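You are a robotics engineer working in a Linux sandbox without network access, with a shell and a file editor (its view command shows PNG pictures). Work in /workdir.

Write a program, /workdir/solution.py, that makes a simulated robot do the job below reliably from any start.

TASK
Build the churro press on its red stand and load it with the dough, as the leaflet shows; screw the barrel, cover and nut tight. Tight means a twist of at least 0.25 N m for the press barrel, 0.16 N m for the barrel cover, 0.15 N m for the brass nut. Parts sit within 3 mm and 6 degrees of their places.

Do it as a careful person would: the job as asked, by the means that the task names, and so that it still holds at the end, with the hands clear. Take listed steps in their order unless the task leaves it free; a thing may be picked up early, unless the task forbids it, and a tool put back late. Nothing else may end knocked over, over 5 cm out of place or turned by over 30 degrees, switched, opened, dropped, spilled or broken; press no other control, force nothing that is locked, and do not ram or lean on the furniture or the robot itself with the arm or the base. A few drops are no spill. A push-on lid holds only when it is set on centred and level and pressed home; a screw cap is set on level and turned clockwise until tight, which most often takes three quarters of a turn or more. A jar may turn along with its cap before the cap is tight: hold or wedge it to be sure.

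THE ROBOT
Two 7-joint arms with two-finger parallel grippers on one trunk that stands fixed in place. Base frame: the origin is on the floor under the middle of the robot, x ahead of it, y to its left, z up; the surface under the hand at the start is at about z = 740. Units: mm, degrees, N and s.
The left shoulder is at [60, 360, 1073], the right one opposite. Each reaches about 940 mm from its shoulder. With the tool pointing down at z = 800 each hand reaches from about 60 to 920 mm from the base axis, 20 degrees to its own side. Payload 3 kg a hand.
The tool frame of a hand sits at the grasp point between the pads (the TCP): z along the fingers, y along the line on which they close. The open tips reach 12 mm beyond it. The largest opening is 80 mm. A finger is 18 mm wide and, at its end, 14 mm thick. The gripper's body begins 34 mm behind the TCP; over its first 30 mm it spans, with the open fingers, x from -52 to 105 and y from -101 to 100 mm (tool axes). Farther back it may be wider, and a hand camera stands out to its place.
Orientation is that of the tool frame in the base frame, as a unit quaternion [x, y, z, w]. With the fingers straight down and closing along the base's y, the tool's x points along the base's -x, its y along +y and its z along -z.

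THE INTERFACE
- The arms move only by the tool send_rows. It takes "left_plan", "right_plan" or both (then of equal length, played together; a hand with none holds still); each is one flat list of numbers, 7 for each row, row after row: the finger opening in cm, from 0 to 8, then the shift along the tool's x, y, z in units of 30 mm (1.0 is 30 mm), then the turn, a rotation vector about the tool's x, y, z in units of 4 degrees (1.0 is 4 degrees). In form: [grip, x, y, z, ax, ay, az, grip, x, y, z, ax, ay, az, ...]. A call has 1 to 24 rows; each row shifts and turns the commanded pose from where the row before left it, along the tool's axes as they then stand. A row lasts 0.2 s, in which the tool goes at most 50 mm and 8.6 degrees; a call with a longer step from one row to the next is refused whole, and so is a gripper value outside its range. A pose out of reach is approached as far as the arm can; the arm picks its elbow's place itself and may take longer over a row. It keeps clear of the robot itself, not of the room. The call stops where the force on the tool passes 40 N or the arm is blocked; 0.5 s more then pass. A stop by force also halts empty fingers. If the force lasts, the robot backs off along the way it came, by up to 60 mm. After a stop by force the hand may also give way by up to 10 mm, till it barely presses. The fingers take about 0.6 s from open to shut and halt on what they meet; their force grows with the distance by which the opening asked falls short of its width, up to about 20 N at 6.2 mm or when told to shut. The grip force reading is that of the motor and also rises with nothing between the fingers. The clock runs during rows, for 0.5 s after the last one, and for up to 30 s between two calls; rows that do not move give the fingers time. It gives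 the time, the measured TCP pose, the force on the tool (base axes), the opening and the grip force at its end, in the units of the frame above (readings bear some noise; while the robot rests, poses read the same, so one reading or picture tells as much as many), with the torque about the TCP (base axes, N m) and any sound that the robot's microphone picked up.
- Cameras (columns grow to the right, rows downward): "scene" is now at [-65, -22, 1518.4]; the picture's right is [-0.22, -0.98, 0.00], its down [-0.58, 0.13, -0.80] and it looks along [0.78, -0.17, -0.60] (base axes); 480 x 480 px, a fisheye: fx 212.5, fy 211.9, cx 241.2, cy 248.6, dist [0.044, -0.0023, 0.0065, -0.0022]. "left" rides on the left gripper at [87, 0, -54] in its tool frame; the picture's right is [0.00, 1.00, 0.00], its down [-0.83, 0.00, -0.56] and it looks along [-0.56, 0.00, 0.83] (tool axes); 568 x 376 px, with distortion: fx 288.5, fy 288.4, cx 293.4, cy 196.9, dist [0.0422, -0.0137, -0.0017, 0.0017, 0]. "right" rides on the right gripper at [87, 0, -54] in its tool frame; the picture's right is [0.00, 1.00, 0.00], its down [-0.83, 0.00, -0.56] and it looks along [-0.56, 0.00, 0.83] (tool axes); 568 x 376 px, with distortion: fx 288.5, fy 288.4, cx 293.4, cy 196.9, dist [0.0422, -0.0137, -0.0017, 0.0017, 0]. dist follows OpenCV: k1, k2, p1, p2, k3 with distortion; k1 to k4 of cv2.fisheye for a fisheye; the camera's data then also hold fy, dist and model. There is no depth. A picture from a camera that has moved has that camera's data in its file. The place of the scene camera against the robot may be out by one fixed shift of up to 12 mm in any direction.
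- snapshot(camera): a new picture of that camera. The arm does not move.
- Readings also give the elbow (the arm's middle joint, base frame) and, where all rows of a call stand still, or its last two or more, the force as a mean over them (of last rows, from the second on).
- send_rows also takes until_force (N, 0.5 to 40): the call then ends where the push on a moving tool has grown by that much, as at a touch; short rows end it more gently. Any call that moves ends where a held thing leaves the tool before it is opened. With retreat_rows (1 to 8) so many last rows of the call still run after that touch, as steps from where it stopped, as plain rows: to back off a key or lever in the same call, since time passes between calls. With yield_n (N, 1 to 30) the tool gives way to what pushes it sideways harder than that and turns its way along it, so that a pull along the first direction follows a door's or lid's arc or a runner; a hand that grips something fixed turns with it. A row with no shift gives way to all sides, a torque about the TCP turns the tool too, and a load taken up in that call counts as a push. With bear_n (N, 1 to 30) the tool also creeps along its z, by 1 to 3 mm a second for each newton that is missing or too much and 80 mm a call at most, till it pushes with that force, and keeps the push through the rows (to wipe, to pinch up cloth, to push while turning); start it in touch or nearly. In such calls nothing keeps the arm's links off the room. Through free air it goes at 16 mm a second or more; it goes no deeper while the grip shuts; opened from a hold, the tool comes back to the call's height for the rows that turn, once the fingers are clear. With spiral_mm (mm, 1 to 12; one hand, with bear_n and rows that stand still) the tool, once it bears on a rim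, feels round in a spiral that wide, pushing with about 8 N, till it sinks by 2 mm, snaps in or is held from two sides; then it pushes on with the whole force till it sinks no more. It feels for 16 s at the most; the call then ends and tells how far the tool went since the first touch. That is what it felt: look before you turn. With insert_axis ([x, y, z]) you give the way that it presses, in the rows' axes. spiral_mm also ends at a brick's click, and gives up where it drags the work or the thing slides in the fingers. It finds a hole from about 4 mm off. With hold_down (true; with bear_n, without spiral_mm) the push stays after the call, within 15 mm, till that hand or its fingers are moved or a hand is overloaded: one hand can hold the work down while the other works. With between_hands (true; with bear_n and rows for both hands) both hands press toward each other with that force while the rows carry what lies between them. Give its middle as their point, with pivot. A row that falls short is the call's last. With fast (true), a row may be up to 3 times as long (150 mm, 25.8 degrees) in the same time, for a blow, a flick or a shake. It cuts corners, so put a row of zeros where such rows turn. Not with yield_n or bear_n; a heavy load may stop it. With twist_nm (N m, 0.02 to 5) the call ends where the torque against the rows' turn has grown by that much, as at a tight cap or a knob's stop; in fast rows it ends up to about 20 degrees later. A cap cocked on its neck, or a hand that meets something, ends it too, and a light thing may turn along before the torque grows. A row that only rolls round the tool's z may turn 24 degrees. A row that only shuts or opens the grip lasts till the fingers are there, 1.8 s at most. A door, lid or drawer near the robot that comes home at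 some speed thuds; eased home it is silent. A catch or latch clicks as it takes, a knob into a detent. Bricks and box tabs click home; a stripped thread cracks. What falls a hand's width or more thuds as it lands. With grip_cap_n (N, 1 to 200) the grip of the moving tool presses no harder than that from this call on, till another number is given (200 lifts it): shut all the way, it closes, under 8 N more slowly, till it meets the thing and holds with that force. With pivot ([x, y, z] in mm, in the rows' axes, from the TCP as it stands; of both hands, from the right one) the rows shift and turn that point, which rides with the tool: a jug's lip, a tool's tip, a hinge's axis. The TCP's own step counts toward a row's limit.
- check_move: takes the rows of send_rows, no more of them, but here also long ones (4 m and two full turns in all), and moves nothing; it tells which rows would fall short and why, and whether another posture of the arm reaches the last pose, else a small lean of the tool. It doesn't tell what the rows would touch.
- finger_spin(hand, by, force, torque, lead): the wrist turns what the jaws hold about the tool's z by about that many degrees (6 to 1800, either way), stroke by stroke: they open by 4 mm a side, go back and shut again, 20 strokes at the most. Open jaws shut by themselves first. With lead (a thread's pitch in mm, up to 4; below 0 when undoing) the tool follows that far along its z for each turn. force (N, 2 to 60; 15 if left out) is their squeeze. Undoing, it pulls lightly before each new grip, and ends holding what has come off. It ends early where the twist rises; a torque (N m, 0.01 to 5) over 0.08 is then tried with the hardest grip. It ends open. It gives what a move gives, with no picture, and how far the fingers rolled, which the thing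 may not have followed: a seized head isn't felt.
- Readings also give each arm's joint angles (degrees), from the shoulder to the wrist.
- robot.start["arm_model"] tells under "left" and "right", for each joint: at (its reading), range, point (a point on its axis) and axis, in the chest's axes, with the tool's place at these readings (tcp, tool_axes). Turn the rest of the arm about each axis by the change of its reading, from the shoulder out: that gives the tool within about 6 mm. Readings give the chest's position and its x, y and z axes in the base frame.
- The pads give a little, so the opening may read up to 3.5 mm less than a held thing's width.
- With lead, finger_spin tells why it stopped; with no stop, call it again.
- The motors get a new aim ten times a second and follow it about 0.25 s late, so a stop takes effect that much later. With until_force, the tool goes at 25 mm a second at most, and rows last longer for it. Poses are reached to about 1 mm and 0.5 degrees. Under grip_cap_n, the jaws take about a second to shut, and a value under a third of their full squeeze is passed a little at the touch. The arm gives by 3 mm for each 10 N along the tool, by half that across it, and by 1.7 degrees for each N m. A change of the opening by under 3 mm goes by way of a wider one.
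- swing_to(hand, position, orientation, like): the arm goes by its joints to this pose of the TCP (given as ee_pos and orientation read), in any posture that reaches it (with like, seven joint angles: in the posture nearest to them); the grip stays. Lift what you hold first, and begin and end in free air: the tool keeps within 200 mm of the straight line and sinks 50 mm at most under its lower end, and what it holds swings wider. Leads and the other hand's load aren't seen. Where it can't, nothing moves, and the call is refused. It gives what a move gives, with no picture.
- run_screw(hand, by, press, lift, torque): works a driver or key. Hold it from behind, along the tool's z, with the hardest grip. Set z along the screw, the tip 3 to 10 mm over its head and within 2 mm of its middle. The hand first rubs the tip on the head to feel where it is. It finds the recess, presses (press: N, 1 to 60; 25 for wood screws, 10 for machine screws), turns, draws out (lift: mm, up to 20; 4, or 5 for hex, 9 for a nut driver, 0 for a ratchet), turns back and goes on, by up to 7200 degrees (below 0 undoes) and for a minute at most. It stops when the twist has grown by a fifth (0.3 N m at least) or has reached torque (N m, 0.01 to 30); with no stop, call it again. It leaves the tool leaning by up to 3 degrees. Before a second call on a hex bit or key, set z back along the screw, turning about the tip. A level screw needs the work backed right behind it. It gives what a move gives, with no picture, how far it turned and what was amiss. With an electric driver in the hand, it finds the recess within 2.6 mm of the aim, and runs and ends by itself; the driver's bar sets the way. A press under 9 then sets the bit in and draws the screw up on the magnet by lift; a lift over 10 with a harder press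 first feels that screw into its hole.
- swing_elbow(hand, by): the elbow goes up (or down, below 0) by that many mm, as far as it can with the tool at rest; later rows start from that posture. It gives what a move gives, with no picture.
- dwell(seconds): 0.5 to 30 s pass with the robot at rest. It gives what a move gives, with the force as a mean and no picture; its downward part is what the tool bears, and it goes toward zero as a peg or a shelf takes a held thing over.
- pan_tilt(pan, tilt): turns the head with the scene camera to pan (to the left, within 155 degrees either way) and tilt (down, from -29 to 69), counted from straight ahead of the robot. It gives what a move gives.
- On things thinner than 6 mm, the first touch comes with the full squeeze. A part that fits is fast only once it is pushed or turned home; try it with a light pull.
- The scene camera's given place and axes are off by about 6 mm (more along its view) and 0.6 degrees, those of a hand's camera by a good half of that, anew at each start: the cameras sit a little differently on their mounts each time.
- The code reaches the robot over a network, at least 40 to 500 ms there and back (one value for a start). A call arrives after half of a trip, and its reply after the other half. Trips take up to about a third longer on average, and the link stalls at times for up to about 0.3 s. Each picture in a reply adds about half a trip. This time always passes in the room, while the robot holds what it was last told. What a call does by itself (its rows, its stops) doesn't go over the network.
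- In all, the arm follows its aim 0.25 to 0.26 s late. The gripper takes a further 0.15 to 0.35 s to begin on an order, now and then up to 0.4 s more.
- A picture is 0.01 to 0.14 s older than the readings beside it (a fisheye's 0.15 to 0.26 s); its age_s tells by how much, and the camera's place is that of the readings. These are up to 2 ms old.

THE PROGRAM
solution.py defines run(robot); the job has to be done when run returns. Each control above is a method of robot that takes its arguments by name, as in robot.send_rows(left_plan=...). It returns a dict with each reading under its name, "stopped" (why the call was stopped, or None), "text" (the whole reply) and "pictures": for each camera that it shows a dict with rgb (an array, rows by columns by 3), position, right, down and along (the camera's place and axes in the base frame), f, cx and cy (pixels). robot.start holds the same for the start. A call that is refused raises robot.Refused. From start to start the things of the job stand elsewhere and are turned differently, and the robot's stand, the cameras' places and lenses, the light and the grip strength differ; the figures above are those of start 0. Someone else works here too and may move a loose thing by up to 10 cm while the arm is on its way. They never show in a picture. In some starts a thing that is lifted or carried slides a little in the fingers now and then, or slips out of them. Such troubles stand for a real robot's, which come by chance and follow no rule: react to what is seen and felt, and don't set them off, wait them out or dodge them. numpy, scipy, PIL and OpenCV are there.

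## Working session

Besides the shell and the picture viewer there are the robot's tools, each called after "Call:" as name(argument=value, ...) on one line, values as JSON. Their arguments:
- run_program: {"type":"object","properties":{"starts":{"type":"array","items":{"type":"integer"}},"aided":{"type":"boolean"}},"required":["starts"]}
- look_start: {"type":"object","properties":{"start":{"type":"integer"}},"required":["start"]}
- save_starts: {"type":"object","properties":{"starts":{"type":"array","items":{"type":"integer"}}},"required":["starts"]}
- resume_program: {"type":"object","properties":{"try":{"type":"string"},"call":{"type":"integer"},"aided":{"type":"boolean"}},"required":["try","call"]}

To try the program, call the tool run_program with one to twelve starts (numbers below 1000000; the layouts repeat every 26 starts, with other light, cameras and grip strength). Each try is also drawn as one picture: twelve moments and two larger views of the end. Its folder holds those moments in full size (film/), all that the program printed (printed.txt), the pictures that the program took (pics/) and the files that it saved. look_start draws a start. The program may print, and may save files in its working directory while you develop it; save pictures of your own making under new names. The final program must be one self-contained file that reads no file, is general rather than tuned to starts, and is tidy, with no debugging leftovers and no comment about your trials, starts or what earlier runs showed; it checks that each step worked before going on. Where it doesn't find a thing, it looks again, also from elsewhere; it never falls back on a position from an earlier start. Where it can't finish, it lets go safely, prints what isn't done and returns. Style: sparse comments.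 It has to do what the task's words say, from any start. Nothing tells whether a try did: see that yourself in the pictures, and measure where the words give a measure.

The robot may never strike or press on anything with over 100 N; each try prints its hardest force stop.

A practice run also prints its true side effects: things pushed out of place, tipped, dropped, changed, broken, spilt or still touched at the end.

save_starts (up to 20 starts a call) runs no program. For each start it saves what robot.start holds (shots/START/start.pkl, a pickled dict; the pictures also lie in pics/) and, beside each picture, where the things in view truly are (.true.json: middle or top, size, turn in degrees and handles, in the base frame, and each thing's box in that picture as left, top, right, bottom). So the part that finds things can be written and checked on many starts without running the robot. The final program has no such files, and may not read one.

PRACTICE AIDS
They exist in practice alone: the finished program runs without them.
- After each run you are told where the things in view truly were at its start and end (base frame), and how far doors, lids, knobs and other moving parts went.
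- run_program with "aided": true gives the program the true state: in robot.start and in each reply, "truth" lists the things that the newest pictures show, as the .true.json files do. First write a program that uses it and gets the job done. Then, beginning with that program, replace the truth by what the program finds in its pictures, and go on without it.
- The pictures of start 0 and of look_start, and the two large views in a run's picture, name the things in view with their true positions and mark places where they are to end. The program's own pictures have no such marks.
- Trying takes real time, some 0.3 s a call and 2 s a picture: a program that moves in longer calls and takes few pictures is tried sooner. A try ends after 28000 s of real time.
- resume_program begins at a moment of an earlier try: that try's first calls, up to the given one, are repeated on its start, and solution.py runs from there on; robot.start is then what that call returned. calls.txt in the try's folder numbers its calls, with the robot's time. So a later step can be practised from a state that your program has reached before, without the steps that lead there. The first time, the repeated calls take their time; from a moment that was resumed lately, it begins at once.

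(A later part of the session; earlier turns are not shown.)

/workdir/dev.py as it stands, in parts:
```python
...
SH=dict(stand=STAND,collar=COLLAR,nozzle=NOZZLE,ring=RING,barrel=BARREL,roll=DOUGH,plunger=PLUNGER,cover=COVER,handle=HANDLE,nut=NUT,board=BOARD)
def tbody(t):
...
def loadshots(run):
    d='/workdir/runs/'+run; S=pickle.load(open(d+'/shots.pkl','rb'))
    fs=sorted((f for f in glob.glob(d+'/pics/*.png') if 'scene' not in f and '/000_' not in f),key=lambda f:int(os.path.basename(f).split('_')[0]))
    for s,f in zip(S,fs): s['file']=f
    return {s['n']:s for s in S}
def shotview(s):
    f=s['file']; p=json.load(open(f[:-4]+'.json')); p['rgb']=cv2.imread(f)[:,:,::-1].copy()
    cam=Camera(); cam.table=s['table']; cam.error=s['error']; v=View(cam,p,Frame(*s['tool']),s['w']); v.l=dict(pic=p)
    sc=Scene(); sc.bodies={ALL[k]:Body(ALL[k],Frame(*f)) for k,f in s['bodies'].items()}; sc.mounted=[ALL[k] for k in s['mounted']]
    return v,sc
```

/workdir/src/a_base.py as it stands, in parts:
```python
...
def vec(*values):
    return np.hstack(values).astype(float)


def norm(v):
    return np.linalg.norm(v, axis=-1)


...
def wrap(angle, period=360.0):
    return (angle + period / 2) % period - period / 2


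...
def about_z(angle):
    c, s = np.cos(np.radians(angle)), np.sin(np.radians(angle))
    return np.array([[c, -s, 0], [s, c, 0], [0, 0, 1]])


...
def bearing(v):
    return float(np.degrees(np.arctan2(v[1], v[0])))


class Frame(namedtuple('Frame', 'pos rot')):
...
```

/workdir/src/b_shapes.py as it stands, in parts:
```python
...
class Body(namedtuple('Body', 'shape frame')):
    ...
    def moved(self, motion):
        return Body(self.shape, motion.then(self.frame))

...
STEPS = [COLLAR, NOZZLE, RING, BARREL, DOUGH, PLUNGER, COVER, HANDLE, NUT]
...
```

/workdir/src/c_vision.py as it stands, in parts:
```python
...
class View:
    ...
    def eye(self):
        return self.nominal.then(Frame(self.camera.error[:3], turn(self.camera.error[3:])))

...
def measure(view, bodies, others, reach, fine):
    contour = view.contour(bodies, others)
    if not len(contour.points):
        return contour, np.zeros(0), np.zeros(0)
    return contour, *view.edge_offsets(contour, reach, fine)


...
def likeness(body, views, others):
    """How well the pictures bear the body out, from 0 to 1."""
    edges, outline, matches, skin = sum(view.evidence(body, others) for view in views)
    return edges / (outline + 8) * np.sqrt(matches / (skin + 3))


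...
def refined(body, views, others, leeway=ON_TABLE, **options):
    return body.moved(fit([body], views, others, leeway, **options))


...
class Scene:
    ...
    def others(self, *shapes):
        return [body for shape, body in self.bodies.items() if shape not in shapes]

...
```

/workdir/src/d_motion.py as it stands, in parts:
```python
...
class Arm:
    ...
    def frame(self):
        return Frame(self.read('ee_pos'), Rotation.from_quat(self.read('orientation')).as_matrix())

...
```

```bash
cd /workdir && export OMP_NUM_THREADS=1 OPENBLAS_NUM_THREADS=1; cat > t_sharp.py <<'EOF'
from dev import *
def sharp(body,v,oth):
    c,off,trust=measure(v,[body],oth,1.5,True)
    return trust.sum()/(len(trust)+8)
rng=np.random.default_rng(0)
for run in sys.argv[1:]:
    S=loadshots(run)
    for n,s in S.items():
        if not s['error'].any() or s['tool'][0][2]>910 or s['held']: continue
        v,sc=shotview(s); T={SH.get(t['name'].split()[-1]):t for t in s['truth']}; yaw=bearing(v.tool.rot[:,1])-90
        for sh,b in sc.bodies.items():
            if sh in T and sh in STEPS and sh not in sc.mounted and norm((b.middle-v.tool.pos)[:2])<40 and b.frame.pos[2]<755:
                oth=sc.others(sh); tb=tbody(T[sh]); f=refined(b,[v],oth,rough=(),fine=(5,3,2,2)); o=''
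                for d in (3,6,12,25,50):
                    w=[]
                    for k in range(3):
                        g=b.moved(Frame(about_z(rng.uniform(0,360))@vec(d,0,0),np.eye(3))); g=refined(g,[v],oth,rough=(),fine=(5,3,2,2))
                        if norm(g.middle-tb.middle)>2: w.append(sharp(g,v,oth))
                    o+=' %d:%.2f'%(d,max(w,default=0))
                print(n,sh.name[-7:],((f.middle-tb.middle)@about_z(yaw))[:2].round(1),'dy%.1f'%(wrap(f.frame.yaw-tb.frame.yaw,180)*bool(sh.period)),'S%.2f L%.2f'%(sharp(f,v,oth),likeness(f,[v],oth)),o)
EOF
python t_sharp.py 021_start24 021_start1 021_start2 | sort -k2,2
```

```text
173  barrel [-0.  0.] dy-0.0 S0.66 L0.76  3:0.00 6:0.28 12:0.21 25:0.06 50:0.10
217  barrel [-0.5  0.1] dy0.0 S0.69 L0.82  3:0.00 6:0.32 12:0.22 25:0.07 50:0.14
414  barrel [-0.7 -0.6] dy0.0 S0.75 L0.84  3:0.29 6:0.26 12:0.20 25:0.11 50:0.19
114  collar [ 0.3 -0.3] dy0.6 S0.72 L0.39  3:0.39 6:0.36 12:0.33 25:0.19 50:0.16
150  collar [-0.7 -0.8] dy0.5 S0.77 L0.36  3:0.00 6:0.35 12:0.24 25:0.21 50:0.09
186  collar [-0.1 -0.8] dy0.5 S0.81 L0.29  3:0.00 6:0.34 12:0.29 25:0.18 50:0.20
221  collar [0.1 0.1] dy0.5 S0.69 L0.41  3:0.00 6:0.37 12:0.24 25:0.20 50:0.10
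48  collar [0.4 0.7] dy0.5 S0.67 L0.41  3:0.25 6:0.21 12:0.25 25:0.10 50:0.08
76  collar [-0.4 -0.9] dy0.5 S0.69 L0.52  3:0.00 6:0.37 12:0.24 25:0.11 50:0.12
79  collar [-1.3 -0.3] dy0.5 S0.71 L0.30  3:0.00 6:0.38 12:0.28 25:0.17 50:0.15
122  nozzle [-0.1 -0.3] dy0.0 S0.75 L0.86  3:0.00 6:0.21 12:0.24 25:0.13 50:0.08
271  nozzle [-0.2 -1.4] dy-0.0 S0.75 L0.81  3:0.00 6:0.45 12:0.20 25:0.13 50:0.07
94  nozzle [-0.7 -0. ] dy-0.0 S0.67 L0.85  3:0.00 6:0.18 12:0.25 25:0.09 50:0.05
1125 ass nut [ 1.2 -0.6] dy0.0 S0.75 L0.83  3:0.00 6:0.28 12:0.13 25:0.18 50:0.06
631 ass nut [ 1.7 -0.5] dy0.0 S0.68 L0.81  3:0.28 6:0.23 12:0.15 25:0.15 50:0.01
889 ass nut [ 0.9 -0.1] dy-0.0 S0.54 L0.85  3:0.32 6:0.20 12:0.29 25:0.13 50:0.32
337 dough [0.7 0.5] dy-0.0 S0.46 L0.60  3:0.00 6:0.21 12:0.23 25:0.09 50:0.06
345 dough [0.  0.1] dy-0.0 S0.33 L0.59  3:0.00 6:0.08 12:0.05 25:0.06 50:0.02
392 dough [0.1 0.5] dy-0.0 S0.53 L0.59  3:0.00 6:0.18 12:0.07 25:0.06 50:0.17
606 dough [-0.4 -1.1] dy-0.0 S0.45 L0.65  3:0.00 6:0.04 12:0.20 25:0.12 50:0.04
1079 handle [0.2 3. ] dy-0.8 S0.18 L0.12  3:0.20 6:0.61 12:0.57 25:0.34 50:0.21
49 handle [-1.3 -0.8] dy0.2 S0.92 L0.89  3:0.38 6:0.60 12:0.13 25:0.08 50:0.22
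583 handle [0.6 0.1] dy0.2 S0.91 L0.89  3:0.67 6:0.61 12:0.10 25:0.25 50:0.54
793 handle [-0.2  0.6] dy-0.1 S0.88 L0.88  3:0.65 6:0.58 12:0.40 25:0.27 50:0.03
816 handle [-0.4  0.6] dy-0.1 S0.90 L0.88  3:0.00 6:0.17 12:0.08 25:0.26 50:0.03
426 l cover [0.9 1. ] dy0.0 S0.88 L0.75  3:0.00 6:0.54 12:0.09 25:0.16 50:0.08
584 l cover [-0.3  0.6] dy0.0 S0.83 L0.81  3:0.00 6:0.26 12:0.12 25:0.20 50:0.05
788 l cover [-1.1 -0.2] dy0.0 S0.87 L0.87  3:0.00 6:0.38 12:0.13 25:0.16 50:0.05
823 l cover [ 0.3 -0.4] dy0.0 S0.85 L0.77  3:0.62 6:0.33 12:0.11 25:0.18 50:0.09
132 ng ring [ 0.1 -0.6] dy-0.0 S0.88 L0.71  3:0.37 6:0.38 12:0.22 25:0.08 50:0.09
172 ng ring [-0.6  0.2] dy0.0 S0.82 L0.79  3:0.00 6:0.41 12:0.24 25:0.07 50:0.06
365 ng ring [-0.5 -1. ] dy-0.0 S0.96 L0.87  3:0.00 6:0.46 12:0.28 25:0.12 50:0.11
385 plunger [-0.2 -0.2] dy0.0 S0.60 L0.63  3:0.00 6:0.18 12:0.28 25:0.14 50:0.05
433 plunger [0.7 0.6] dy0.0 S0.73 L0.57  3:0.00 6:0.34 12:0.31 25:0.13 50:0.12
487 plunger [ 0.5 -1. ] dy0.0 S0.75 L0.57  3:0.00 6:0.19 12:0.17 25:0.08 50:0.04
642 plunger [-0.  -0.5] dy0.0 S0.71 L0.60  3:0.00 6:0.55 12:0.27 25:0.10 50:0.06
744 plunger [-1.1 -1. ] dy-0.0 S0.81 L0.58  3:0.00 6:0.23 12:0.19 25:0.11 50:0.15
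```

```bash
cd /workdir && ls && wc -l src/*.py && cat src/a_base.py src/b_shapes.py
```

```text
build.sh
camu.py
dev.py
devhooks.py
ex1.py
ex10.py
ex11.py
ex12.py
ex2.py
ex3.py
ex4.py
ex5.py
ex6.py
ex7.py
ex8.py
ex9.py
exlib.py
layouts.py
lg.py
lib0.py
lying.pkl
mont.py
pics
runs
shots
solution.py
src
start0
sv.py
t_acc.py
t_cal.py
t_close.py
t_col.py
t_col2.py
t_dbg.py
t_det.py
t_det2.py
t_hand.py
t_ik.py
t_ik2.py
t_ik3.py
t_plan.py
t_sharp.py
up.py
v
view.png
   98 src/a_base.py
  210 src/b_shapes.py
  444 src/c_vision.py
  217 src/d_motion.py
  317 src/e_plan.py
  410 src/f_task.py
 1696 total
"""Builds the churro press on its stand, following the ten steps of the leaflet."""
from collections import namedtuple
from functools import cache, cached_property
from itertools import product

import cv2
import numpy as np
from scipy import ndimage
from scipy.spatial import cKDTree
from scipy.spatial.transform import Rotation

TABLE = 740.0
UP = np.array([0.0, 0.0, 1.0])


class Trouble(Exception):
    """A step did not go as planned."""


def vec(*values):
    return np.hstack(values).astype(float)


def norm(v):
    return np.linalg.norm(v, axis=-1)


def unit(v):
    return v / (norm(v)[..., None] + 1e-12)


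def wrap(angle, period=360.0):
    return (angle + period / 2) % period - period / 2


def turn(rotvec):
    return Rotation.from_rotvec(rotvec, degrees=True).as_matrix()


def rotvec(matrix):
    return Rotation.from_matrix(matrix).as_rotvec(degrees=True)


def about_z(angle):
    c, s = np.cos(np.radians(angle)), np.sin(np.radians(angle))
    return np.array([[c, -s, 0], [s, c, 0], [0, 0, 1]])


def about_y(angle):
    c, s = np.cos(np.radians(angle)), np.sin(np.radians(angle))
    return np.array([[c, 0, s], [0, 1, 0], [-s, 0, c]])


def bearing(v):
    return float(np.degrees(np.arctan2(v[1], v[0])))


class Frame(namedtuple('Frame', 'pos rot')):
    def points(self, local):
        return local @ self.rot.T + self.pos

    def local(self, points):
        return (points - self.pos) @ self.rot

    def then(self, other):
        return Frame(self.points(other.pos), self.rot @ other.rot)

    def inverse(self):
        return Frame(-self.pos @ self.rot, self.rot.T)

    @property
    def yaw(self):
        return bearing(self.rot[:, 0])

    @property
    def lean(self):
        return float(np.degrees(np.arccos(np.clip(self.rot[2, 2], -1, 1))))


class Pose(namedtuple('Pose', 'pos yaw tilt', defaults=[0.0])):
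    """A tool pose whose fingers close level. Yaw is not wrapped; a positive tilt raises the camera."""

    @property
    def frame(self):
        return Frame(self.pos, about_z(self.yaw) @ about_y(self.tilt + 180))

    def at(self, z):
        return self._replace(pos=vec(self.pos[:2], z))

    def raised(self, dz):
        return self.at(self.pos[2] + dz)

    def near(self, other, shift, angle):
        return norm(self.pos - other.pos) < shift and np.hypot(self.yaw - other.yaw, self.tilt - other.tilt) < angle

    def towards(self, other, t):
        return Pose(*(a + (b - a) * t for a, b in zip(self, other)))



# ---------------------------------------------------------------- the shapes of things

RED, ORANGE, BRASS, GREY, BROWN, CREAM, SHINY, HAND, NOTHING = range(9)


def segment(a, b, step):
    count = max(1, int(round(norm(b - a) / step)))
    return a + (np.arange(count)[:, None] + 0.5) / count * (b - a), np.tile((b - a) / norm(b - a), (count, 1))


def stacked(rows):
    return tuple(np.concatenate(column) for column in zip(*rows))


class Solid(namedtuple('Solid', 'colour middle half round bore bevel')):
    """An upright box, cylinder or tube with rounded edges."""

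    def distance(self, points):
        q = np.abs(points - self.middle)
        if self.round:
            radial = norm(q[..., :2])
            across = np.maximum(radial - self.half[0], self.bore - radial) if self.bore else radial - self.half[0]
            q = np.stack([across, q[..., 2] - self.half[2]], -1)
        else:
            q = q - self.half
        return norm(np.maximum(q, 0)) + np.minimum(q.max(-1), 0)

    def entry(self, eye, rays):
        """Where each ray from the eye first meets the solid, as a multiple of the ray."""
        eye = eye - self.middle
        rays = np.where(np.abs(rays) < 1e-9, 1e-9, rays).T
        ends = (-self.half - eye)[:, None] / rays, (self.half - eye)[:, None] / rays
        first, last = np.minimum(*ends).max(0), np.maximum(*ends).min(0)
        if self.round:
            flat = rays[0] ** 2 + rays[1] ** 2
            nearest = -(eye[:2] @ rays[:2]) / flat
            miss = eye[:2] @ eye[:2] / flat - nearest ** 2
            outer, inner = (np.sqrt(np.maximum(r ** 2 / flat - miss, 0)) for r in (self.half[0], self.bore))
            first, last = np.maximum(first, nearest - outer), np.minimum(last, nearest + outer)
            first = np.where(np.abs(first - nearest) < inner, nearest + inner, first)
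        return np.where((first < last) & (last > 0), first, np.inf)

    @property
    def corners(self):
        return self.half * [[1, 1, 0], [-1, 1, 0], [-1, -1, 0], [1, -1, 0]]

    def outline(self, step, radius=None):
        """Points round the cross-section, and the directions along it."""
        if not self.round:
            return stacked(segment(a, b, step) for a, b in zip(self.corners, np.roll(self.corners, -1, 0)))
        radius = radius or self.half[0]
        angle = np.linspace(0, 2 * np.pi, max(8, int(2 * np.pi * radius / step)), endpoint=False)
        cos, sin = np.cos(angle), np.sin(angle)
        return radius * np.c_[cos, sin, 0 * cos], np.c_[-sin, cos, 0 * cos]

    def rims(self, step):
        """Points on the level edges, the directions along them, and the corners that rounding takes off."""
        loops = [(*self.outline(step), 1)] + ([(*self.outline(step, self.bore), 0)] if self.bore else [])
        return stacked((points + self.middle + self.half * UP * end, along,
                        outer * self.bevel * (np.cross(along, UP) + UP * end))
                       for points, along, outer in loops for end in (1, -1))

    def flanks(self, eye, step):
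        feet, bevel = self.corners, self.bevel
        if self.round:
            toward = (eye - self.middle) * [1, 1, 0]
            reach = max(norm(toward), self.half[0])
            spread = np.degrees(np.arccos(self.half[0] / reach))
            feet, bevel = [about_z(side * spread) @ toward * self.half[0] / reach for side in (1, -1)], 0
        points, along = segment(self.middle - self.half * UP, self.middle + self.half * UP, step)
        return stacked((points + foot, along, 0 * points + bevel * np.sign(foot)) for foot in feet)

    def skin(self, step):
        rise = self.half * UP
        wall = self.outline(step)[0] + segment(-rise, rise, step)[0][:, None]
        if self.round:
            radii = segment(vec(self.bore, 0, 0), self.half * [1, 0, 0], step)[0][:, 0]
            face = np.vstack([self.outline(step, radius)[0] for radius in radii])
        else:
            x, y = (segment(-self.half * axis, self.half * axis, step)[0] for axis in np.eye(3)[:2])
            face = (x + y[:, None]).reshape(-1, 3)
        return np.vstack([wall.reshape(-1, 3), face + rise, face - rise]) + self.middle


def tube(colour, width, low, high, bore=0.0, x=0.0, bevel=0.5):
    return Solid(colour, vec(x, 0, (low + high) / 2), vec(width, width, high - low) / 2, True, bore / 2, bevel)


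def block(colour, *ranges, bevel=0.5):
    return Solid(colour, np.mean(ranges, 1), np.abs(np.diff(ranges)[:, 0]) / 2, False, 0.0, bevel)


class Shape:
    """Solids that make up one thing. Its frame lies in the middle of its underside; `period` is the
    turn after which it looks the same, 0 for a round thing."""

    def __init__(self, name, solids, period=0):
        self.name, self.solids, self.period = name, solids, period
        self.colour = min(s.colour for s in solids)
        self.height = max(s.middle[2] + s.half[2] for s in solids)
        self.radius = max(norm(s.middle[:2]) + (s.half[0] if s.round else norm(s.half[:2])) for s in solids)
        self.size = np.hypot(self.radius, self.height / 2)
        self.step = float(np.clip(self.size / 16, 2, 12))

    @cached_property
    def rims(self):
        return stacked(s.rims(self.step) for s in self.solids)

    @cached_property
    def skin(self):
        skin = np.vstack([s.skin(self.step * 1.6) for s in self.solids])
        return skin[self.distance(skin) > -0.1]

    @cached_property
    def cloud(self):
        return np.vstack([self.skin, self.rims[0][::2]])

    def distance(self, points):
        return np.min([s.distance(points) for s in self.solids], 0)


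Thread = namedtuple('Thread', 'pitch twist')


class Part(Shape):
    """A thing to mount. It is gripped with the fingertips `tips` above its underside, is set on
    `seat` above the table, and then drops or is screwed down by `sink`."""

    def __init__(self, name, solids, tips, seat, sink=0.0, period=0, thread=None):
        super().__init__(name, solids, period)
        self.tips, self.seat, self.sink, self.thread = tips, seat, sink, thread


class Body(namedtuple('Body', 'shape frame')):
    @property
    def middle(self):
        return self.frame.points(UP * self.shape.height / 2)

    @property
    def cloud(self):
        return self.frame.points(self.shape.cloud)

    def moved(self, motion):
        return Body(self.shape, motion.then(self.frame))

    def distance(self, points):
        return self.shape.distance(self.frame.local(points))

    def edges(self, eye):
        flanks = [s.flanks(self.frame.local(eye), self.shape.step) for s in self.shape.solids]
        points, along, corners = stacked([self.shape.rims] + flanks)
        return self.frame.points(points), along @ self.frame.rot.T, corners @ self.frame.rot.T


def cast(bodies, eye, rays):
    """For each ray, how far it gets, the body that it meets and the colour there."""
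    depth, owner, colour = np.full(len(rays), np.inf), np.full(len(rays), -1), np.full(len(rays), NOTHING)
    units = rays / norm(rays)[:, None]
    for number, body in enumerate(bodies):
        offset = body.middle - eye
        near = np.flatnonzero(offset @ offset - (units @ offset) ** 2 < body.shape.size ** 2)
        for solid in body.shape.solids if len(near) else []:
            entry = solid.entry(body.frame.local(eye), rays[near] @ body.frame.rot)
            first = entry < depth[near]
            depth[near[first]], owner[near[first]], colour[near[first]] = entry[first], number, solid.colour
    return depth, owner, colour


STAND = Shape('stand', [block(RED, (-80, 80), (-60, 60), (0, 16), bevel=3)] + [
    tube(SHINY, *size, x=x) for x in (-50, 50) for size in ((18, 16, 46), (8, 46, 63))], 180)
COLLAR = Part('nozzle collar', [
    block(GREY, (-62, -28), (-11, 11), (0, 12)), block(GREY, (28, 62), (-11, 11), (0, 12)),
    tube(GREY, 60, 0, 12, 46), tube(GREY, 47.5, 1, 26, 37.5), tube(GREY, 40, 0, 22, 24),
    tube(SHINY, 9.6, 11.9, 12.1, x=-50, bevel=0), tube(SHINY, 9.6, 11.9, 12.1, x=50, bevel=0)],
    tips=13.5, seat=46, period=180)
NOZZLE = Part('star nozzle', [tube(BRASS, 36, 0, 14, bevel=1)], tips=5.5, seat=68)
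RING = Part('sealing ring', [tube(ORANGE, 59, 0, 6, 49.5)], tips=1.5, seat=58)
BARREL = Part('press barrel', [tube(SHINY, 58, 0, 107, 50), tube(RED, 62, 107, 114, 51)],
              tips=77, seat=70, sink=6, thread=Thread(2.0, 0.36))
DOUGH = Part('dough', [tube(CREAM, 43, 0, 58, bevel=4)], tips=45, seat=135, sink=53)
PLUNGER = Part('plunger', [tube(GREY, 47, 0, 12), tube(SHINY, 10, 12, 107), tube(SHINY, 8.5, 107, 120),
                           tube(SHINY, 6, 120, 135.5)], tips=104, seat=140)
COVER = Part('barrel cover', [tube(SHINY, 47, 0, 8, 11.5), tube(RED, 60, 8, 24, 11.5, bevel=1.5)],
             tips=10, seat=175, sink=5, thread=Thread(2.0, 0.28))
HANDLE = Part('handle', [block(BROWN, (-60, 60), (-12, 12), (0, 14), bevel=1),
                         block(BROWN, (-4.3, 4.3), (-4.3, 4.3), (13.9, 14.1), bevel=0)],
              tips=2, seat=248, period=180)
NUT = Part('brass nut', [tube(BRASS, 14, 0, 4), tube(BRASS, 25.2, 4, 18, bevel=1)],
           tips=3.5, seat=267.8, sink=5.8, thread=Thread(1.0, 0.26))
STEPS = [COLLAR, NOZZLE, RING, BARREL, DOUGH, PLUNGER, COVER, HANDLE, NUT]

BOARD = Shape('dough board', [block(GREY, (-55, 55), (-50, 50), (0, 12))], 180)
LEAFLET = Shape('leaflet', [block(GREY, (0, 130), (-220, 220), (0, 300))], 360)
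BACK_SHELF = Shape('back of the counter', [block(GREY, (945, 1000), (-720, 720), (TABLE, TABLE + 135))])
LEAFLET_FOOT = Shape('leaflet', [block(GREY, (0, 40), (-210, 210), (0, 1)),
                                 block(SHINY, (40, 60), (-230, 230), (0, 1))], 360)


@cache
def fingers(opening):
    ranges = [((-9.5, 9.5), (-1, 15), (2, 12)), ((-9.5, 9.5), (-2, 19), (-10, 2)),
              ((-10, 10), (0, 29), (-22, -10)), ((-11, 11), (2, 40), (-34, -22))]
    return [block(HAND, x, side * (opening / 2 + np.array(y)), z) for x, y, z in ranges for side in (1, -1)]


PALM = [block(HAND, (-21, 21), (-104, 104), (-52, -34)), block(HAND, (-33, 33), (-104, 104), (-105, -52)),
        block(HAND, (-53, -30), (-20, 20), (-85, -44)), block(HAND, (30, 80), (-18, 18), (-102, -70)),
        block(HAND, (76, 113), (-24, 24), (-86, -48)), tube(HAND, 100, -270, -105)]
```

```bash
cd /workdir && cat src/c_vision.py
```

```text
# ---------------------------------------------------------------- seeing

def ramp(value, low, high):
    return np.clip((value - low) / (high - low), 0, 1)


def sample(image, pixels):
    pixels = pixels.astype(np.float32)
    return cv2.remap(image, pixels[..., 0], pixels[..., 1], cv2.INTER_LINEAR, borderMode=cv2.BORDER_REPLICATE)


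def twist(pivot, motion):
    """The rigid motion by three shifts and three turns along the axes of the pivot frame."""
    return pivot.then(Frame(motion[:3], turn(motion[3:]))).then(pivot.inverse())


class Camera:
    """What has been learnt about a hand camera: the table's colour in it, and how it sits on its mount."""

    def __init__(self):
        self.table = None
        self.error = np.zeros(6)


class View:
    def __init__(self, camera, picture, tool, opening):
        self.camera, self.tool = camera, tool
        axes = np.array([picture[key] for key in ('right', 'down', 'along')], float).T
        self.nominal = Frame(np.array(picture['position'], float), Rotation.from_matrix(axes).as_matrix())
        self.focal, self.centre = vec(picture['f'], picture['fy']), vec(picture['cx'], picture['cy'])
        self.dist = np.array(picture['dist'], float)
        self.hand = Body(Shape('hand', fingers(opening)), tool)
        self.rgb = cv2.GaussianBlur(np.float32(picture['rgb']), (0, 0), 0.7)
        self.limits = np.array(self.rgb.shape[1::-1]) - 1
        if camera.table is None:
            camera.table = np.median(self.tones()[40:260, 150:420], (0, 1))

    def tones(self):
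        red, green, blue = np.log(self.rgb + 6).transpose(2, 0, 1)
        return np.dstack([red - green, green - blue, (red + green) / 2])

    @cached_property
    def tints(self):
        """For each colour, how much every pixel looks like it, judged against the table."""
        red, warm, light = (self.tones() - self.camera.table).transpose(2, 0, 1)
        yellow = warm - 1.3 * red
        wood = light[(np.abs(red) < 0.06) & (np.abs(yellow) < 0.06)]
        light = light - (np.median(wood) if len(wood) > 10000 else 0)
        return {RED: ramp(-yellow, 0.25, 0.75) * ramp(red - warm, 0.25, 0.5),
                ORANGE: ramp(red, 0.08, 0.4) * ramp(warm, -0.15, -0.03) * ramp(light, -1.2, -0.8),
                BRASS: ramp(yellow, 0.15, 0.5),
                GREY: ramp(-red, 0.03, 0.13) * ramp(-warm, 0.05, 0.2),
                BROWN: np.maximum(ramp(-yellow, 0.03, 0.17), ramp(-light, 1.0, 1.4))
                * ramp(-red, -0.62, -0.45) * ramp(-light, 0.1, 0.35),
                CREAM: ramp(cv2.GaussianBlur(yellow, (0, 0), 0.8), 0.03, 0.1) * ramp(-yellow, -0.35, -0.25)}

    @cached_property
    def clear(self):
        """1 where the fingers are not in the way."""
        mask = np.ones(self.rgb.shape[:2], np.float32)
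        for solid in self.hand.shape.solids:
            corners = np.vstack([solid.middle + solid.corners + end * solid.half * UP for end in (1, -1)])
            cv2.fillConvexPoly(mask, cv2.convexHull(np.int32(self.project(self.tool.points(corners)))), 0)
        return cv2.erode(mask, np.ones((9, 9)))

    @property
    def eye(self):
        return self.nominal.then(Frame(self.camera.error[:3], turn(self.camera.error[3:])))

    def project(self, points):
        local = self.eye.local(points)
        x, y = np.moveaxis(local[..., :2] / np.maximum(local[..., 2:], 1), -1, 0)
        k1, k2, p1, p2, k3 = self.dist
        r2 = np.minimum(x * x + y * y, 2.0)
        gain = 1 + r2 * (k1 + r2 * (k2 + r2 * k3)) + 2 * (p1 * y + p2 * x).clip(-0.02, 0.02)
        return np.stack([x * gain + p2 * r2, y * gain + p1 * r2], -1) * self.focal + self.centre

    def shows(self, pixels, margin=3):
        return ((pixels > margin) & (pixels < self.limits - margin)).all(-1)

    def contour(self, bodies, others):
        """The visible edge points of the bodies, their normals in the picture, and the colours
        on both sides. Where only one side is on the bodies, the normal points off them."""
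        eye = self.eye.pos
        points, along, corners = stacked(body.edges(eye) for body in bodies)
        across = np.cross(points - eye, along)
        keep = self.shows(self.project(points)) & (norm(across) > 0.3 * norm(points - eye))
        points, along, corners, across = points[keep], along[keep], corners[keep], unit(across[keep])
        rays = points - eye
        aside = across * np.maximum(0.5, norm(rays) / 500)[:, None]
        casts = cast([*bodies, *others, self.hand], eye, np.vstack([rays - aside, rays + aside]))
        depth, owner, colour = (values.reshape(2, -1) for values in casts)
        own = (owner >= 0) & (owner < len(bodies))
        gap = (1 - depth) * norm(rays)
        keep = (gap.min(0) < 1) & (own | (gap < 0)).all(0) & (own & (np.abs(gap) < 12)).any(0)
        keep &= (colour != HAND).all(0)
        flip = np.where(own[0] == own[1], colour[0] > colour[1], own[1])
        across[flip], colour[:, flip] = -across[flip], colour[::-1, flip]
        proud = (corners * across).sum(1)
        points = points - across * (np.sign(proud) * np.maximum(np.abs(proud) - norm(corners) / 2 ** 0.5, 0))[:, None]
        points, along, across, colour = points[keep], along[keep], across[keep], colour[:, keep]
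        pixels = self.project(points)
        normals = (self.project(points + 0.1 * along) - pixels) @ [[0, 1], [-1, 0]]
        normals *= np.sign((normals * (self.project(points + 0.1 * across) - pixels)).sum(1))[:, None]
        return Contour(points, pixels, unit(normals), *colour)

    def colour_steps(self, contour, reach):
        """For edges between two colours, how strongly the colour falls off at offsets along the normal."""
        offsets = np.arange(-reach - 2, reach + 2.1, 0.5)
        steps = np.zeros((len(contour.points), len(offsets) - 8))
        for colour, tint in self.tints.items():
            rows = (contour.inner == colour) & (contour.outer != colour)
            if rows.any():
                profile = sample(tint, contour.pixels[rows, None] + contour.normals[rows, None] * offsets[:, None])
                steps[rows] = (profile[:, :-8] - profile[:, 8:] + profile[:, 2:-6] - profile[:, 6:-2]) / 2
        return offsets[4:-4], steps

    def light_steps(self, contour, reach):
        offsets = np.arange(-reach - 1, reach + 1.1, 0.5)
        profile = sample(self.rgb, contour.pixels[:, None] + contour.normals[:, None] * offsets[:, None])
        change = norm(profile[:, :-4] - profile[:, 4:]) / (norm(profile.mean(1))[:, None] + 30)
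        return offsets[2:-2], change * 4

    def edge_offsets(self, contour, reach, fine):
        """How far each edge lies from where it should be, in pixels, and how far that can be trusted."""
        offsets, steps = (self.light_steps if fine else self.colour_steps)(contour, reach + 0.5)
        before, middle, after = steps[:, :-2], steps[:, 1:-1], steps[:, 2:]
        peaks = np.where((middle >= before) & (middle > after), middle, 0)
        best = np.arange(len(steps)), (peaks * (1 - 0.6 * np.abs(offsets[1:-1]) / reach)).argmax(1)
        bend = np.minimum(before[best] + after[best] - 2 * middle[best], -1e-6)
        return offsets[1:-1][best[1]] + (before[best] - after[best]) / bend / 4, ramp(peaks[best], 0.15, 0.6)

    def slopes(self, contour, pivot):
        """How each edge moves along its normal as the points are shifted and turned in the pivot frame."""
        moved = self.project(contour.points + 0.1 * pivot.rot.T[:, None])
        shift = ((moved - contour.pixels) * contour.normals).sum(-1).T / 0.1
        return np.hstack([shift, np.radians(np.cross(pivot.local(contour.points), shift))])

    def evidence(self, body, others):
        """The sums and counts of outline points that show an edge, and of skin points with the right colour."""
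        contour = self.contour([body], others)
        outline = (contour.inner < SHINY) & (contour.inner != contour.outer)
        edges = self.colour_steps(contour, 1.5)[1].max(1)[outline] if outline.any() else []
        points = body.frame.points(body.shape.skin)
        pixels, rays = self.project(points), points - self.eye.pos
        depth, owner, colour = cast([body, *others, self.hand], self.eye.pos, rays)
        seen = self.shows(pixels) & (owner == 0) & ((1 - depth) * norm(rays) < 0.5)
        skin = [sample(tint, pixels[None, seen & (colour == key)])[0] for key, tint in self.tints.items()
                if (seen & (colour == key)).any()]
        skin = np.concatenate(skin) if skin else []
        return vec(np.sum(ramp(np.array(edges), 0.1, 0.5)), len(edges), np.sum(ramp(np.array(skin), 0.1, 0.6)), len(skin))


Contour = namedtuple('Contour', 'points pixels normals inner outer')
ROUGH = (14, 9, 6, 4)
FINE = (3, 2.5, 2, 2)
ON_TABLE = vec(50, 50, 0.01, 0.01, 0.01, 50)


def measure(view, bodies, others, reach, fine):
    contour = view.contour(bodies, others)
    if not len(contour.points):
        return contour, np.zeros(0), np.zeros(0)
    return contour, *view.edge_offsets(contour, reach, fine)


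def robust_step(slopes, offsets, trust, scale, drift, leeway):
    """A least-squares step that discounts stray edges and is held back by the leeway."""
    step = np.zeros(len(drift))
    for widen in (3, 2, 1.4, 1):
        weights = trust / (1 + ((offsets - slopes @ step) / (scale * widen)) ** 2) ** 2 / 4
        step = np.linalg.solve(slopes.T * weights @ slopes + np.diag(leeway ** -2.0),
                               slopes.T @ (weights * offsets) - drift / leeway ** 2)
    return step


def fit(bodies, views, others, leeway, rough=ROUGH, fine=FINE, pivot=None):
    """The rigid motion that lays the bodies' edges on those in the pictures."""
    pivot = pivot or Frame(bodies[0].middle, np.eye(3))
    drift, motion = np.zeros(6), Frame(np.zeros(3), np.eye(3))
    for reach, sharp in [(r, False) for r in rough] + [(r, True) for r in fine]:
        here = Frame(motion.points(pivot.pos), pivot.rot)
        rows = []
        for view in views:
            contour, offsets, trust = measure(view, [b.moved(motion) for b in bodies], others, reach, sharp)
            rows.append((view.slopes(contour, here), offsets, trust))
        step = robust_step(*stacked(rows), reach / 2.5, drift, leeway)
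        drift, motion = drift + step, twist(here, step).then(motion)
    return motion


def likeness(body, views, others):
    """How well the pictures bear the body out, from 0 to 1."""
    edges, outline, matches, skin = sum(view.evidence(body, others) for view in views)
    return edges / (outline + 8) * np.sqrt(matches / (skin + 3))


def calibrate(bodies, views):
    """Finds how the cameras sit on their mounts from bodies that they saw from several sides."""
    cameras = list({id(view.camera): view.camera for view in views}.values())
    leeway = vec(*[[3, 3, 4, 0.5, 0.5, 0.5]] * len(cameras), *[ON_TABLE] * len(bodies))
    for reach, sharp in [(6, False), (4, False), (3, True), (2, True), (2, True)]:
        rows = []
        for number, body in enumerate(bodies):
            for view in views:
                contour, offsets, trust = measure(view, [body], [b for b in bodies if b is not body], reach, sharp)
                slopes = np.zeros((len(offsets), len(cameras) + len(bodies), 6))
                slopes[:, cameras.index(view.camera)] = -view.slopes(contour, view.eye)
                slopes[:, len(cameras) + number] = view.slopes(contour, Frame(body.middle, np.eye(3)))
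                rows.append((slopes.reshape(len(offsets), len(leeway)), offsets, trust))
        drift = vec(*[camera.error for camera in cameras], np.zeros(6 * len(bodies)))
        steps = robust_step(*stacked(rows), reach / 2.5, drift, leeway).reshape(-1, 6)
        for camera, step in zip(cameras, steps):
            camera.error = camera.error + step
        bodies = [b.moved(twist(Frame(b.middle, np.eye(3)), step)) for b, step in zip(bodies, steps[len(cameras):])]
    return bodies


# ---------------------------------------------------------------- finding things

CELL = 3.0
WORKTOP = np.array([[270.0, -720], [1010, 720]])
LOOSE = vec(50, 50, 8, 12, 12, 50)


def resting(shape, rot, spot, floor=TABLE):
    """The shape turned by rot, with its middle over the spot and its lowest point on the floor."""
    middle = rot @ UP * shape.height / 2
    return Body(shape, Frame(vec(spot[:2] - middle[:2], floor - (shape.cloud @ rot[2]).min()), rot))


def overhead(views, colour, height, area):
    """The share of the pictures that show the colour at each cell of a level plane."""
    axes = [np.arange(low, high, CELL) for low, high in area.T]
    points = np.stack(np.meshgrid(*axes, [height], indexing='ij'), -1)[:, :, 0]
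    total = weight = 0
    for view in views:
        pixels = view.project(points)
        clear = view.shows(pixels) * sample(view.clear, pixels)
        total, weight = total + clear * sample(view.tints[colour], pixels), weight + clear
    return points, np.float32(total / (weight + 0.3))


def stencil(body):
    """The coloured top of a body over the origin as a filter, and the height of that top."""
    half = int(body.shape.size / CELL) + 6
    cells = np.moveaxis(np.mgrid[-half:half + 1, -half:half + 1, :1], 0, -1).reshape(-1, 3) * CELL
    eye = UP * 1e5
    depth, _, colour = cast([body], eye, cells + UP * TABLE - eye)
    inside = (colour == body.shape.colour).reshape(2 * half + 1, -1)
    around = ndimage.binary_dilation(inside, iterations=5) & (colour == NOTHING).reshape(inside.shape)
    height = np.median(eye[2] + depth[inside.ravel()] * (TABLE - eye[2]))
    return np.float32(inside / inside.sum() - 0.7 * around / around.sum()), height


def proposals(shape, rot, views, area, count, yaws=None):
    """The places where the colours in the pictures best suit the shape lying as rot says."""
    if yaws is None:
        yaws = range(0, 180 if shape.period else 360, 12) if shape.period or abs(rot[2, 2]) < 0.9 else [0]
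    kernel, height = stencil(resting(shape, rot, np.zeros(2)))
    points, plan = overhead(views, shape.colour, height, area)
    centre = (len(kernel) // 2,) * 2
    scores = np.array([cv2.filter2D(plan, -1, cv2.warpAffine(kernel, cv2.getRotationMatrix2D(centre, yaw, 1), kernel.shape),
                                    borderType=cv2.BORDER_CONSTANT) for yaw in yaws])
    best = scores.max(0)
    peaks = np.argwhere((best == ndimage.maximum_filter(best, 9)) & (best > 0.06))
    peaks = sorted(map(tuple, peaks), key=lambda cell: -best[cell])[:count]
    return [(best[i, j], resting(shape, about_z(yaws[scores[:, i, j].argmax()]) @ rot, points[i, j])) for i, j in peaks]


def neighbours(body, others, gap=0.0):
    return [other for other in others if other.shape is not body.shape
            and norm(other.middle - body.middle) < other.shape.size + body.shape.size + gap]


def overlaps(body, others, depth, share=0.12):
    """Whether the body and one of the others reach into each other that deep or that widely."""
    gaps = [a.distance(b.cloud) for other in neighbours(body, others) for a, b in ((body, other), (other, body))]
    return any(gap.min() < -depth or (gap < -1.5).mean() > share for gap in gaps)


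def supported(body, others):
    """The body set down on the table, or on the board or stand where it is over one."""
    floor = TABLE
    for other in others:
        if other.shape in (BOARD, STAND) and body.shape.size < other.shape.size:
            plate = other.shape.solids[0]
            if plate.distance(vec(other.frame.local(body.middle)[:2], plate.middle[2])) < 0:
                floor = TABLE + 2 * plate.half[2]
    return resting(body.shape, body.frame.rot, body.middle, floor)


def refined(body, views, others, leeway=ON_TABLE, **options):
    return body.moved(fit([body], views, others, leeway, **options))


def settled(body, views, others):
    """The body refitted: flat on its support, unless it leans on a neighbour."""
    flat = refined(body, views, others)
    if len(views) < 2 or not overlaps(flat, others, 1.5):
        return flat
    free = refined(flat, views, others, LOOSE, rough=(9, 6, 4))
    plausible = free.cloud[:, 2].min() > TABLE - 3 and not overlaps(free, others, 4)
    return free if plausible and likeness(free, views, others) > likeness(flat, views, others) + 0.08 else flat


def search(shape, rots, views, others, area=WORKTOP):
    """The body of that shape which the pictures bear out best, and how well they do."""
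    found = [(0.0, 0.0, None)]
    for rot in rots:
        candidates = [(score, supported(body, others)) for score, body in proposals(shape, rot, views, area, 15)]
        candidates = [(score, body) for score, body in candidates if not overlaps(body, others, 10, 0.2)]
        for score, body in candidates[:3]:
            seen = [view for view in views if view.shows(view.project(body.middle), -20)]
            if seen and score > 0.5 * candidates[0][0]:
                body = supported(refined(body, seen, others, rough=(12, 8, 5), fine=(3, 2)), others)
                match = likeness(body, seen, others) * (not overlaps(body, others, 8))
                found.append((match * (0.5 + score), match, body))
    return max(found, key=lambda entry: entry[0])[:0:-1]


def find_leaflet(views):
    area = np.array([[700.0, -600], [1100, 600]])
    feet = proposals(LEAFLET_FOOT, np.eye(3), views, area, 1, range(-20, 21, 2))
    return [Body(LEAFLET, Frame(foot.frame.pos, foot.frame.rot @ about_y(27))) for _, foot in feet]


class Scene:
    """Where everything is believed to be. The stand and the parts mounted on it move as one."""
    BY_SIZE = [STAND, BOARD, BARREL, COLLAR, COVER, HANDLE, PLUNGER, RING, DOUGH, NOZZLE, NUT]

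    def __init__(self):
        self.bodies = {}
        self.mounted = []

    def others(self, *shapes):
        return [body for shape, body in self.bodies.items() if shape not in shapes]

    @property
    def missing(self):
        return [shape for shape in self.BY_SIZE if shape not in self.bodies]

    @property
    def loose(self):
        return [part for part in STEPS if part in self.bodies and part not in self.mounted]

    @property
    def top(self):
        return max(self.bodies[shape].frame.pos[2] + shape.height for shape in [STAND, *self.mounted])

    def on_axis(self, height):
        return vec(self.bodies[COLLAR if self.mounted else STAND].frame.pos[:2], TABLE + height)

    def seated(self, part):
        return Body(part, Frame(self.on_axis(part.seat - part.sink), self.bodies[STAND].frame.rot))

    def move(self, shapes, motion):
        for shape in shapes:
            self.bodies[shape] = self.bodies[shape].moved(motion)

    def find(self, shape, views, area=WORKTOP, least=0.42):
        carried = self.mounted if shape is STAND else []
        others = self.others(shape, *carried)
        rots = [np.eye(3)] + {DOUGH: [about_y(90)], BARREL: [about_y(90)], PLUNGER: [about_y(99)]}.get(shape, [])
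        body, match = search(shape, rots, views, others, area)
        if match < least:
            return False
        if carried:
            self.move(carried, body.frame.then(self.bodies[STAND].frame.inverse()))
        self.bodies[shape] = body
        return True

    def find_all(self, views):
        if LEAFLET not in self.bodies:
            self.bodies.update({LEAFLET: body for body in find_leaflet(views)})
        for shape in self.missing:
            self.find(shape, views)

    def calibrate(self, views):
        shapes = [shape for shape in self.bodies if shape is not LEAFLET]
        self.bodies.update(zip(shapes, calibrate([self.bodies[shape] for shape in shapes], views)))
        for part in self.loose:
            self.bodies[part] = settled(self.bodies[part], views, self.others(part))

    def find_nearby(self, shape, view):
        area = self.bodies[shape].middle[:2] + [[-170 - shape.size], [170 + shape.size]]
        return self.find(shape, [view], np.clip(area, *WORKTOP), 0.5)

    def track(self, part, view):
        """Refits a loose part from close by, and tells whether it was found."""
        others = self.others(part)
        body = refined(self.bodies[part], [view], others, rough=(20, 12, 7, 4))
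        if likeness(body, [view], others) > 0.4:
            self.bodies[part] = body
            return True
        return self.find_nearby(part, view)

    def track_press(self, view):
        """Follows the press if it has shifted, and tells whether the picture agrees with where it is."""
        press = [STAND, *self.mounted]
        stand = self.bodies[STAND]
        if view.evidence(stand, self.others(STAND))[1] < 25:
            return True
        motion = fit([self.bodies[shape] for shape in press[:2]], [view], self.others(*press[:2]), ON_TABLE)
        if likeness(stand.moved(motion), [view], self.others(STAND)) < 0.3:
            return self.find_nearby(STAND, view)
        if norm(motion.points(stand.middle) - stand.middle) > 1.5 or abs(motion.yaw) > 1:
            self.move(press, motion)
        return True

    def notice_changes(self, view, *ignored):
        """Looks for the loose parts that should show in the picture and do not."""
        for part in self.loose:
            _, _, matches, skin = view.evidence(self.bodies[part], self.others(part))
            if part not in ignored and skin > 25 and matches < 0.2 * skin:
                self.find_nearby(part, view)

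    def in_hand(self, part, view, yaw):
        """The held part as the picture shows it, if it has slid in the fingers."""
        body, others = self.bodies[part], self.others(part)
        leeway = vec(6, 0.2, 4, 0.2, 6, 6 if part is COLLAR else 0.01)
        seen = refined(body, [view], others, leeway, rough=(24, 14, 8, 5), pivot=Frame(view.tool.pos, about_z(yaw)))
        slid = norm(seen.cloud - body.cloud).max() > 1.5
        return seen if slid and likeness(seen, [view], others) > likeness(body, [view], others) + 0.05 else body

    def handle_on_press(self, view):
        """The mounted handle, turned as the picture shows it."""
        others, spot = self.others(HANDLE), self.on_axis(HANDLE.seat)
        trials = [Body(HANDLE, Frame(spot, about_z(yaw))) for yaw in range(0, 180, 6)]
        shares = [matches / (skin + 10) for _, _, matches, skin in (view.evidence(body, others) for body in trials)]
        return refined(trials[int(np.argmax(shares))], [view], others, vec(1.5, 1.5, 0.3, 0.01, 0.01, 20))

    def confirm(self, part, view):
        """Enters the part as mounted if the picture shows it in its place."""
        others = self.others(part)
        body = self.handle_on_press(view) if part is HANDLE else refined(self.seated(part), [view], others, rough=(6, 4))
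        if norm(body.middle - self.seated(part).middle) > 3 or likeness(body, [view], others) < 0.3:
            return False
        self.bodies[part] = body if part.period else self.seated(part)
        if part not in self.mounted:
            self.mounted.append(part)
        return True
```

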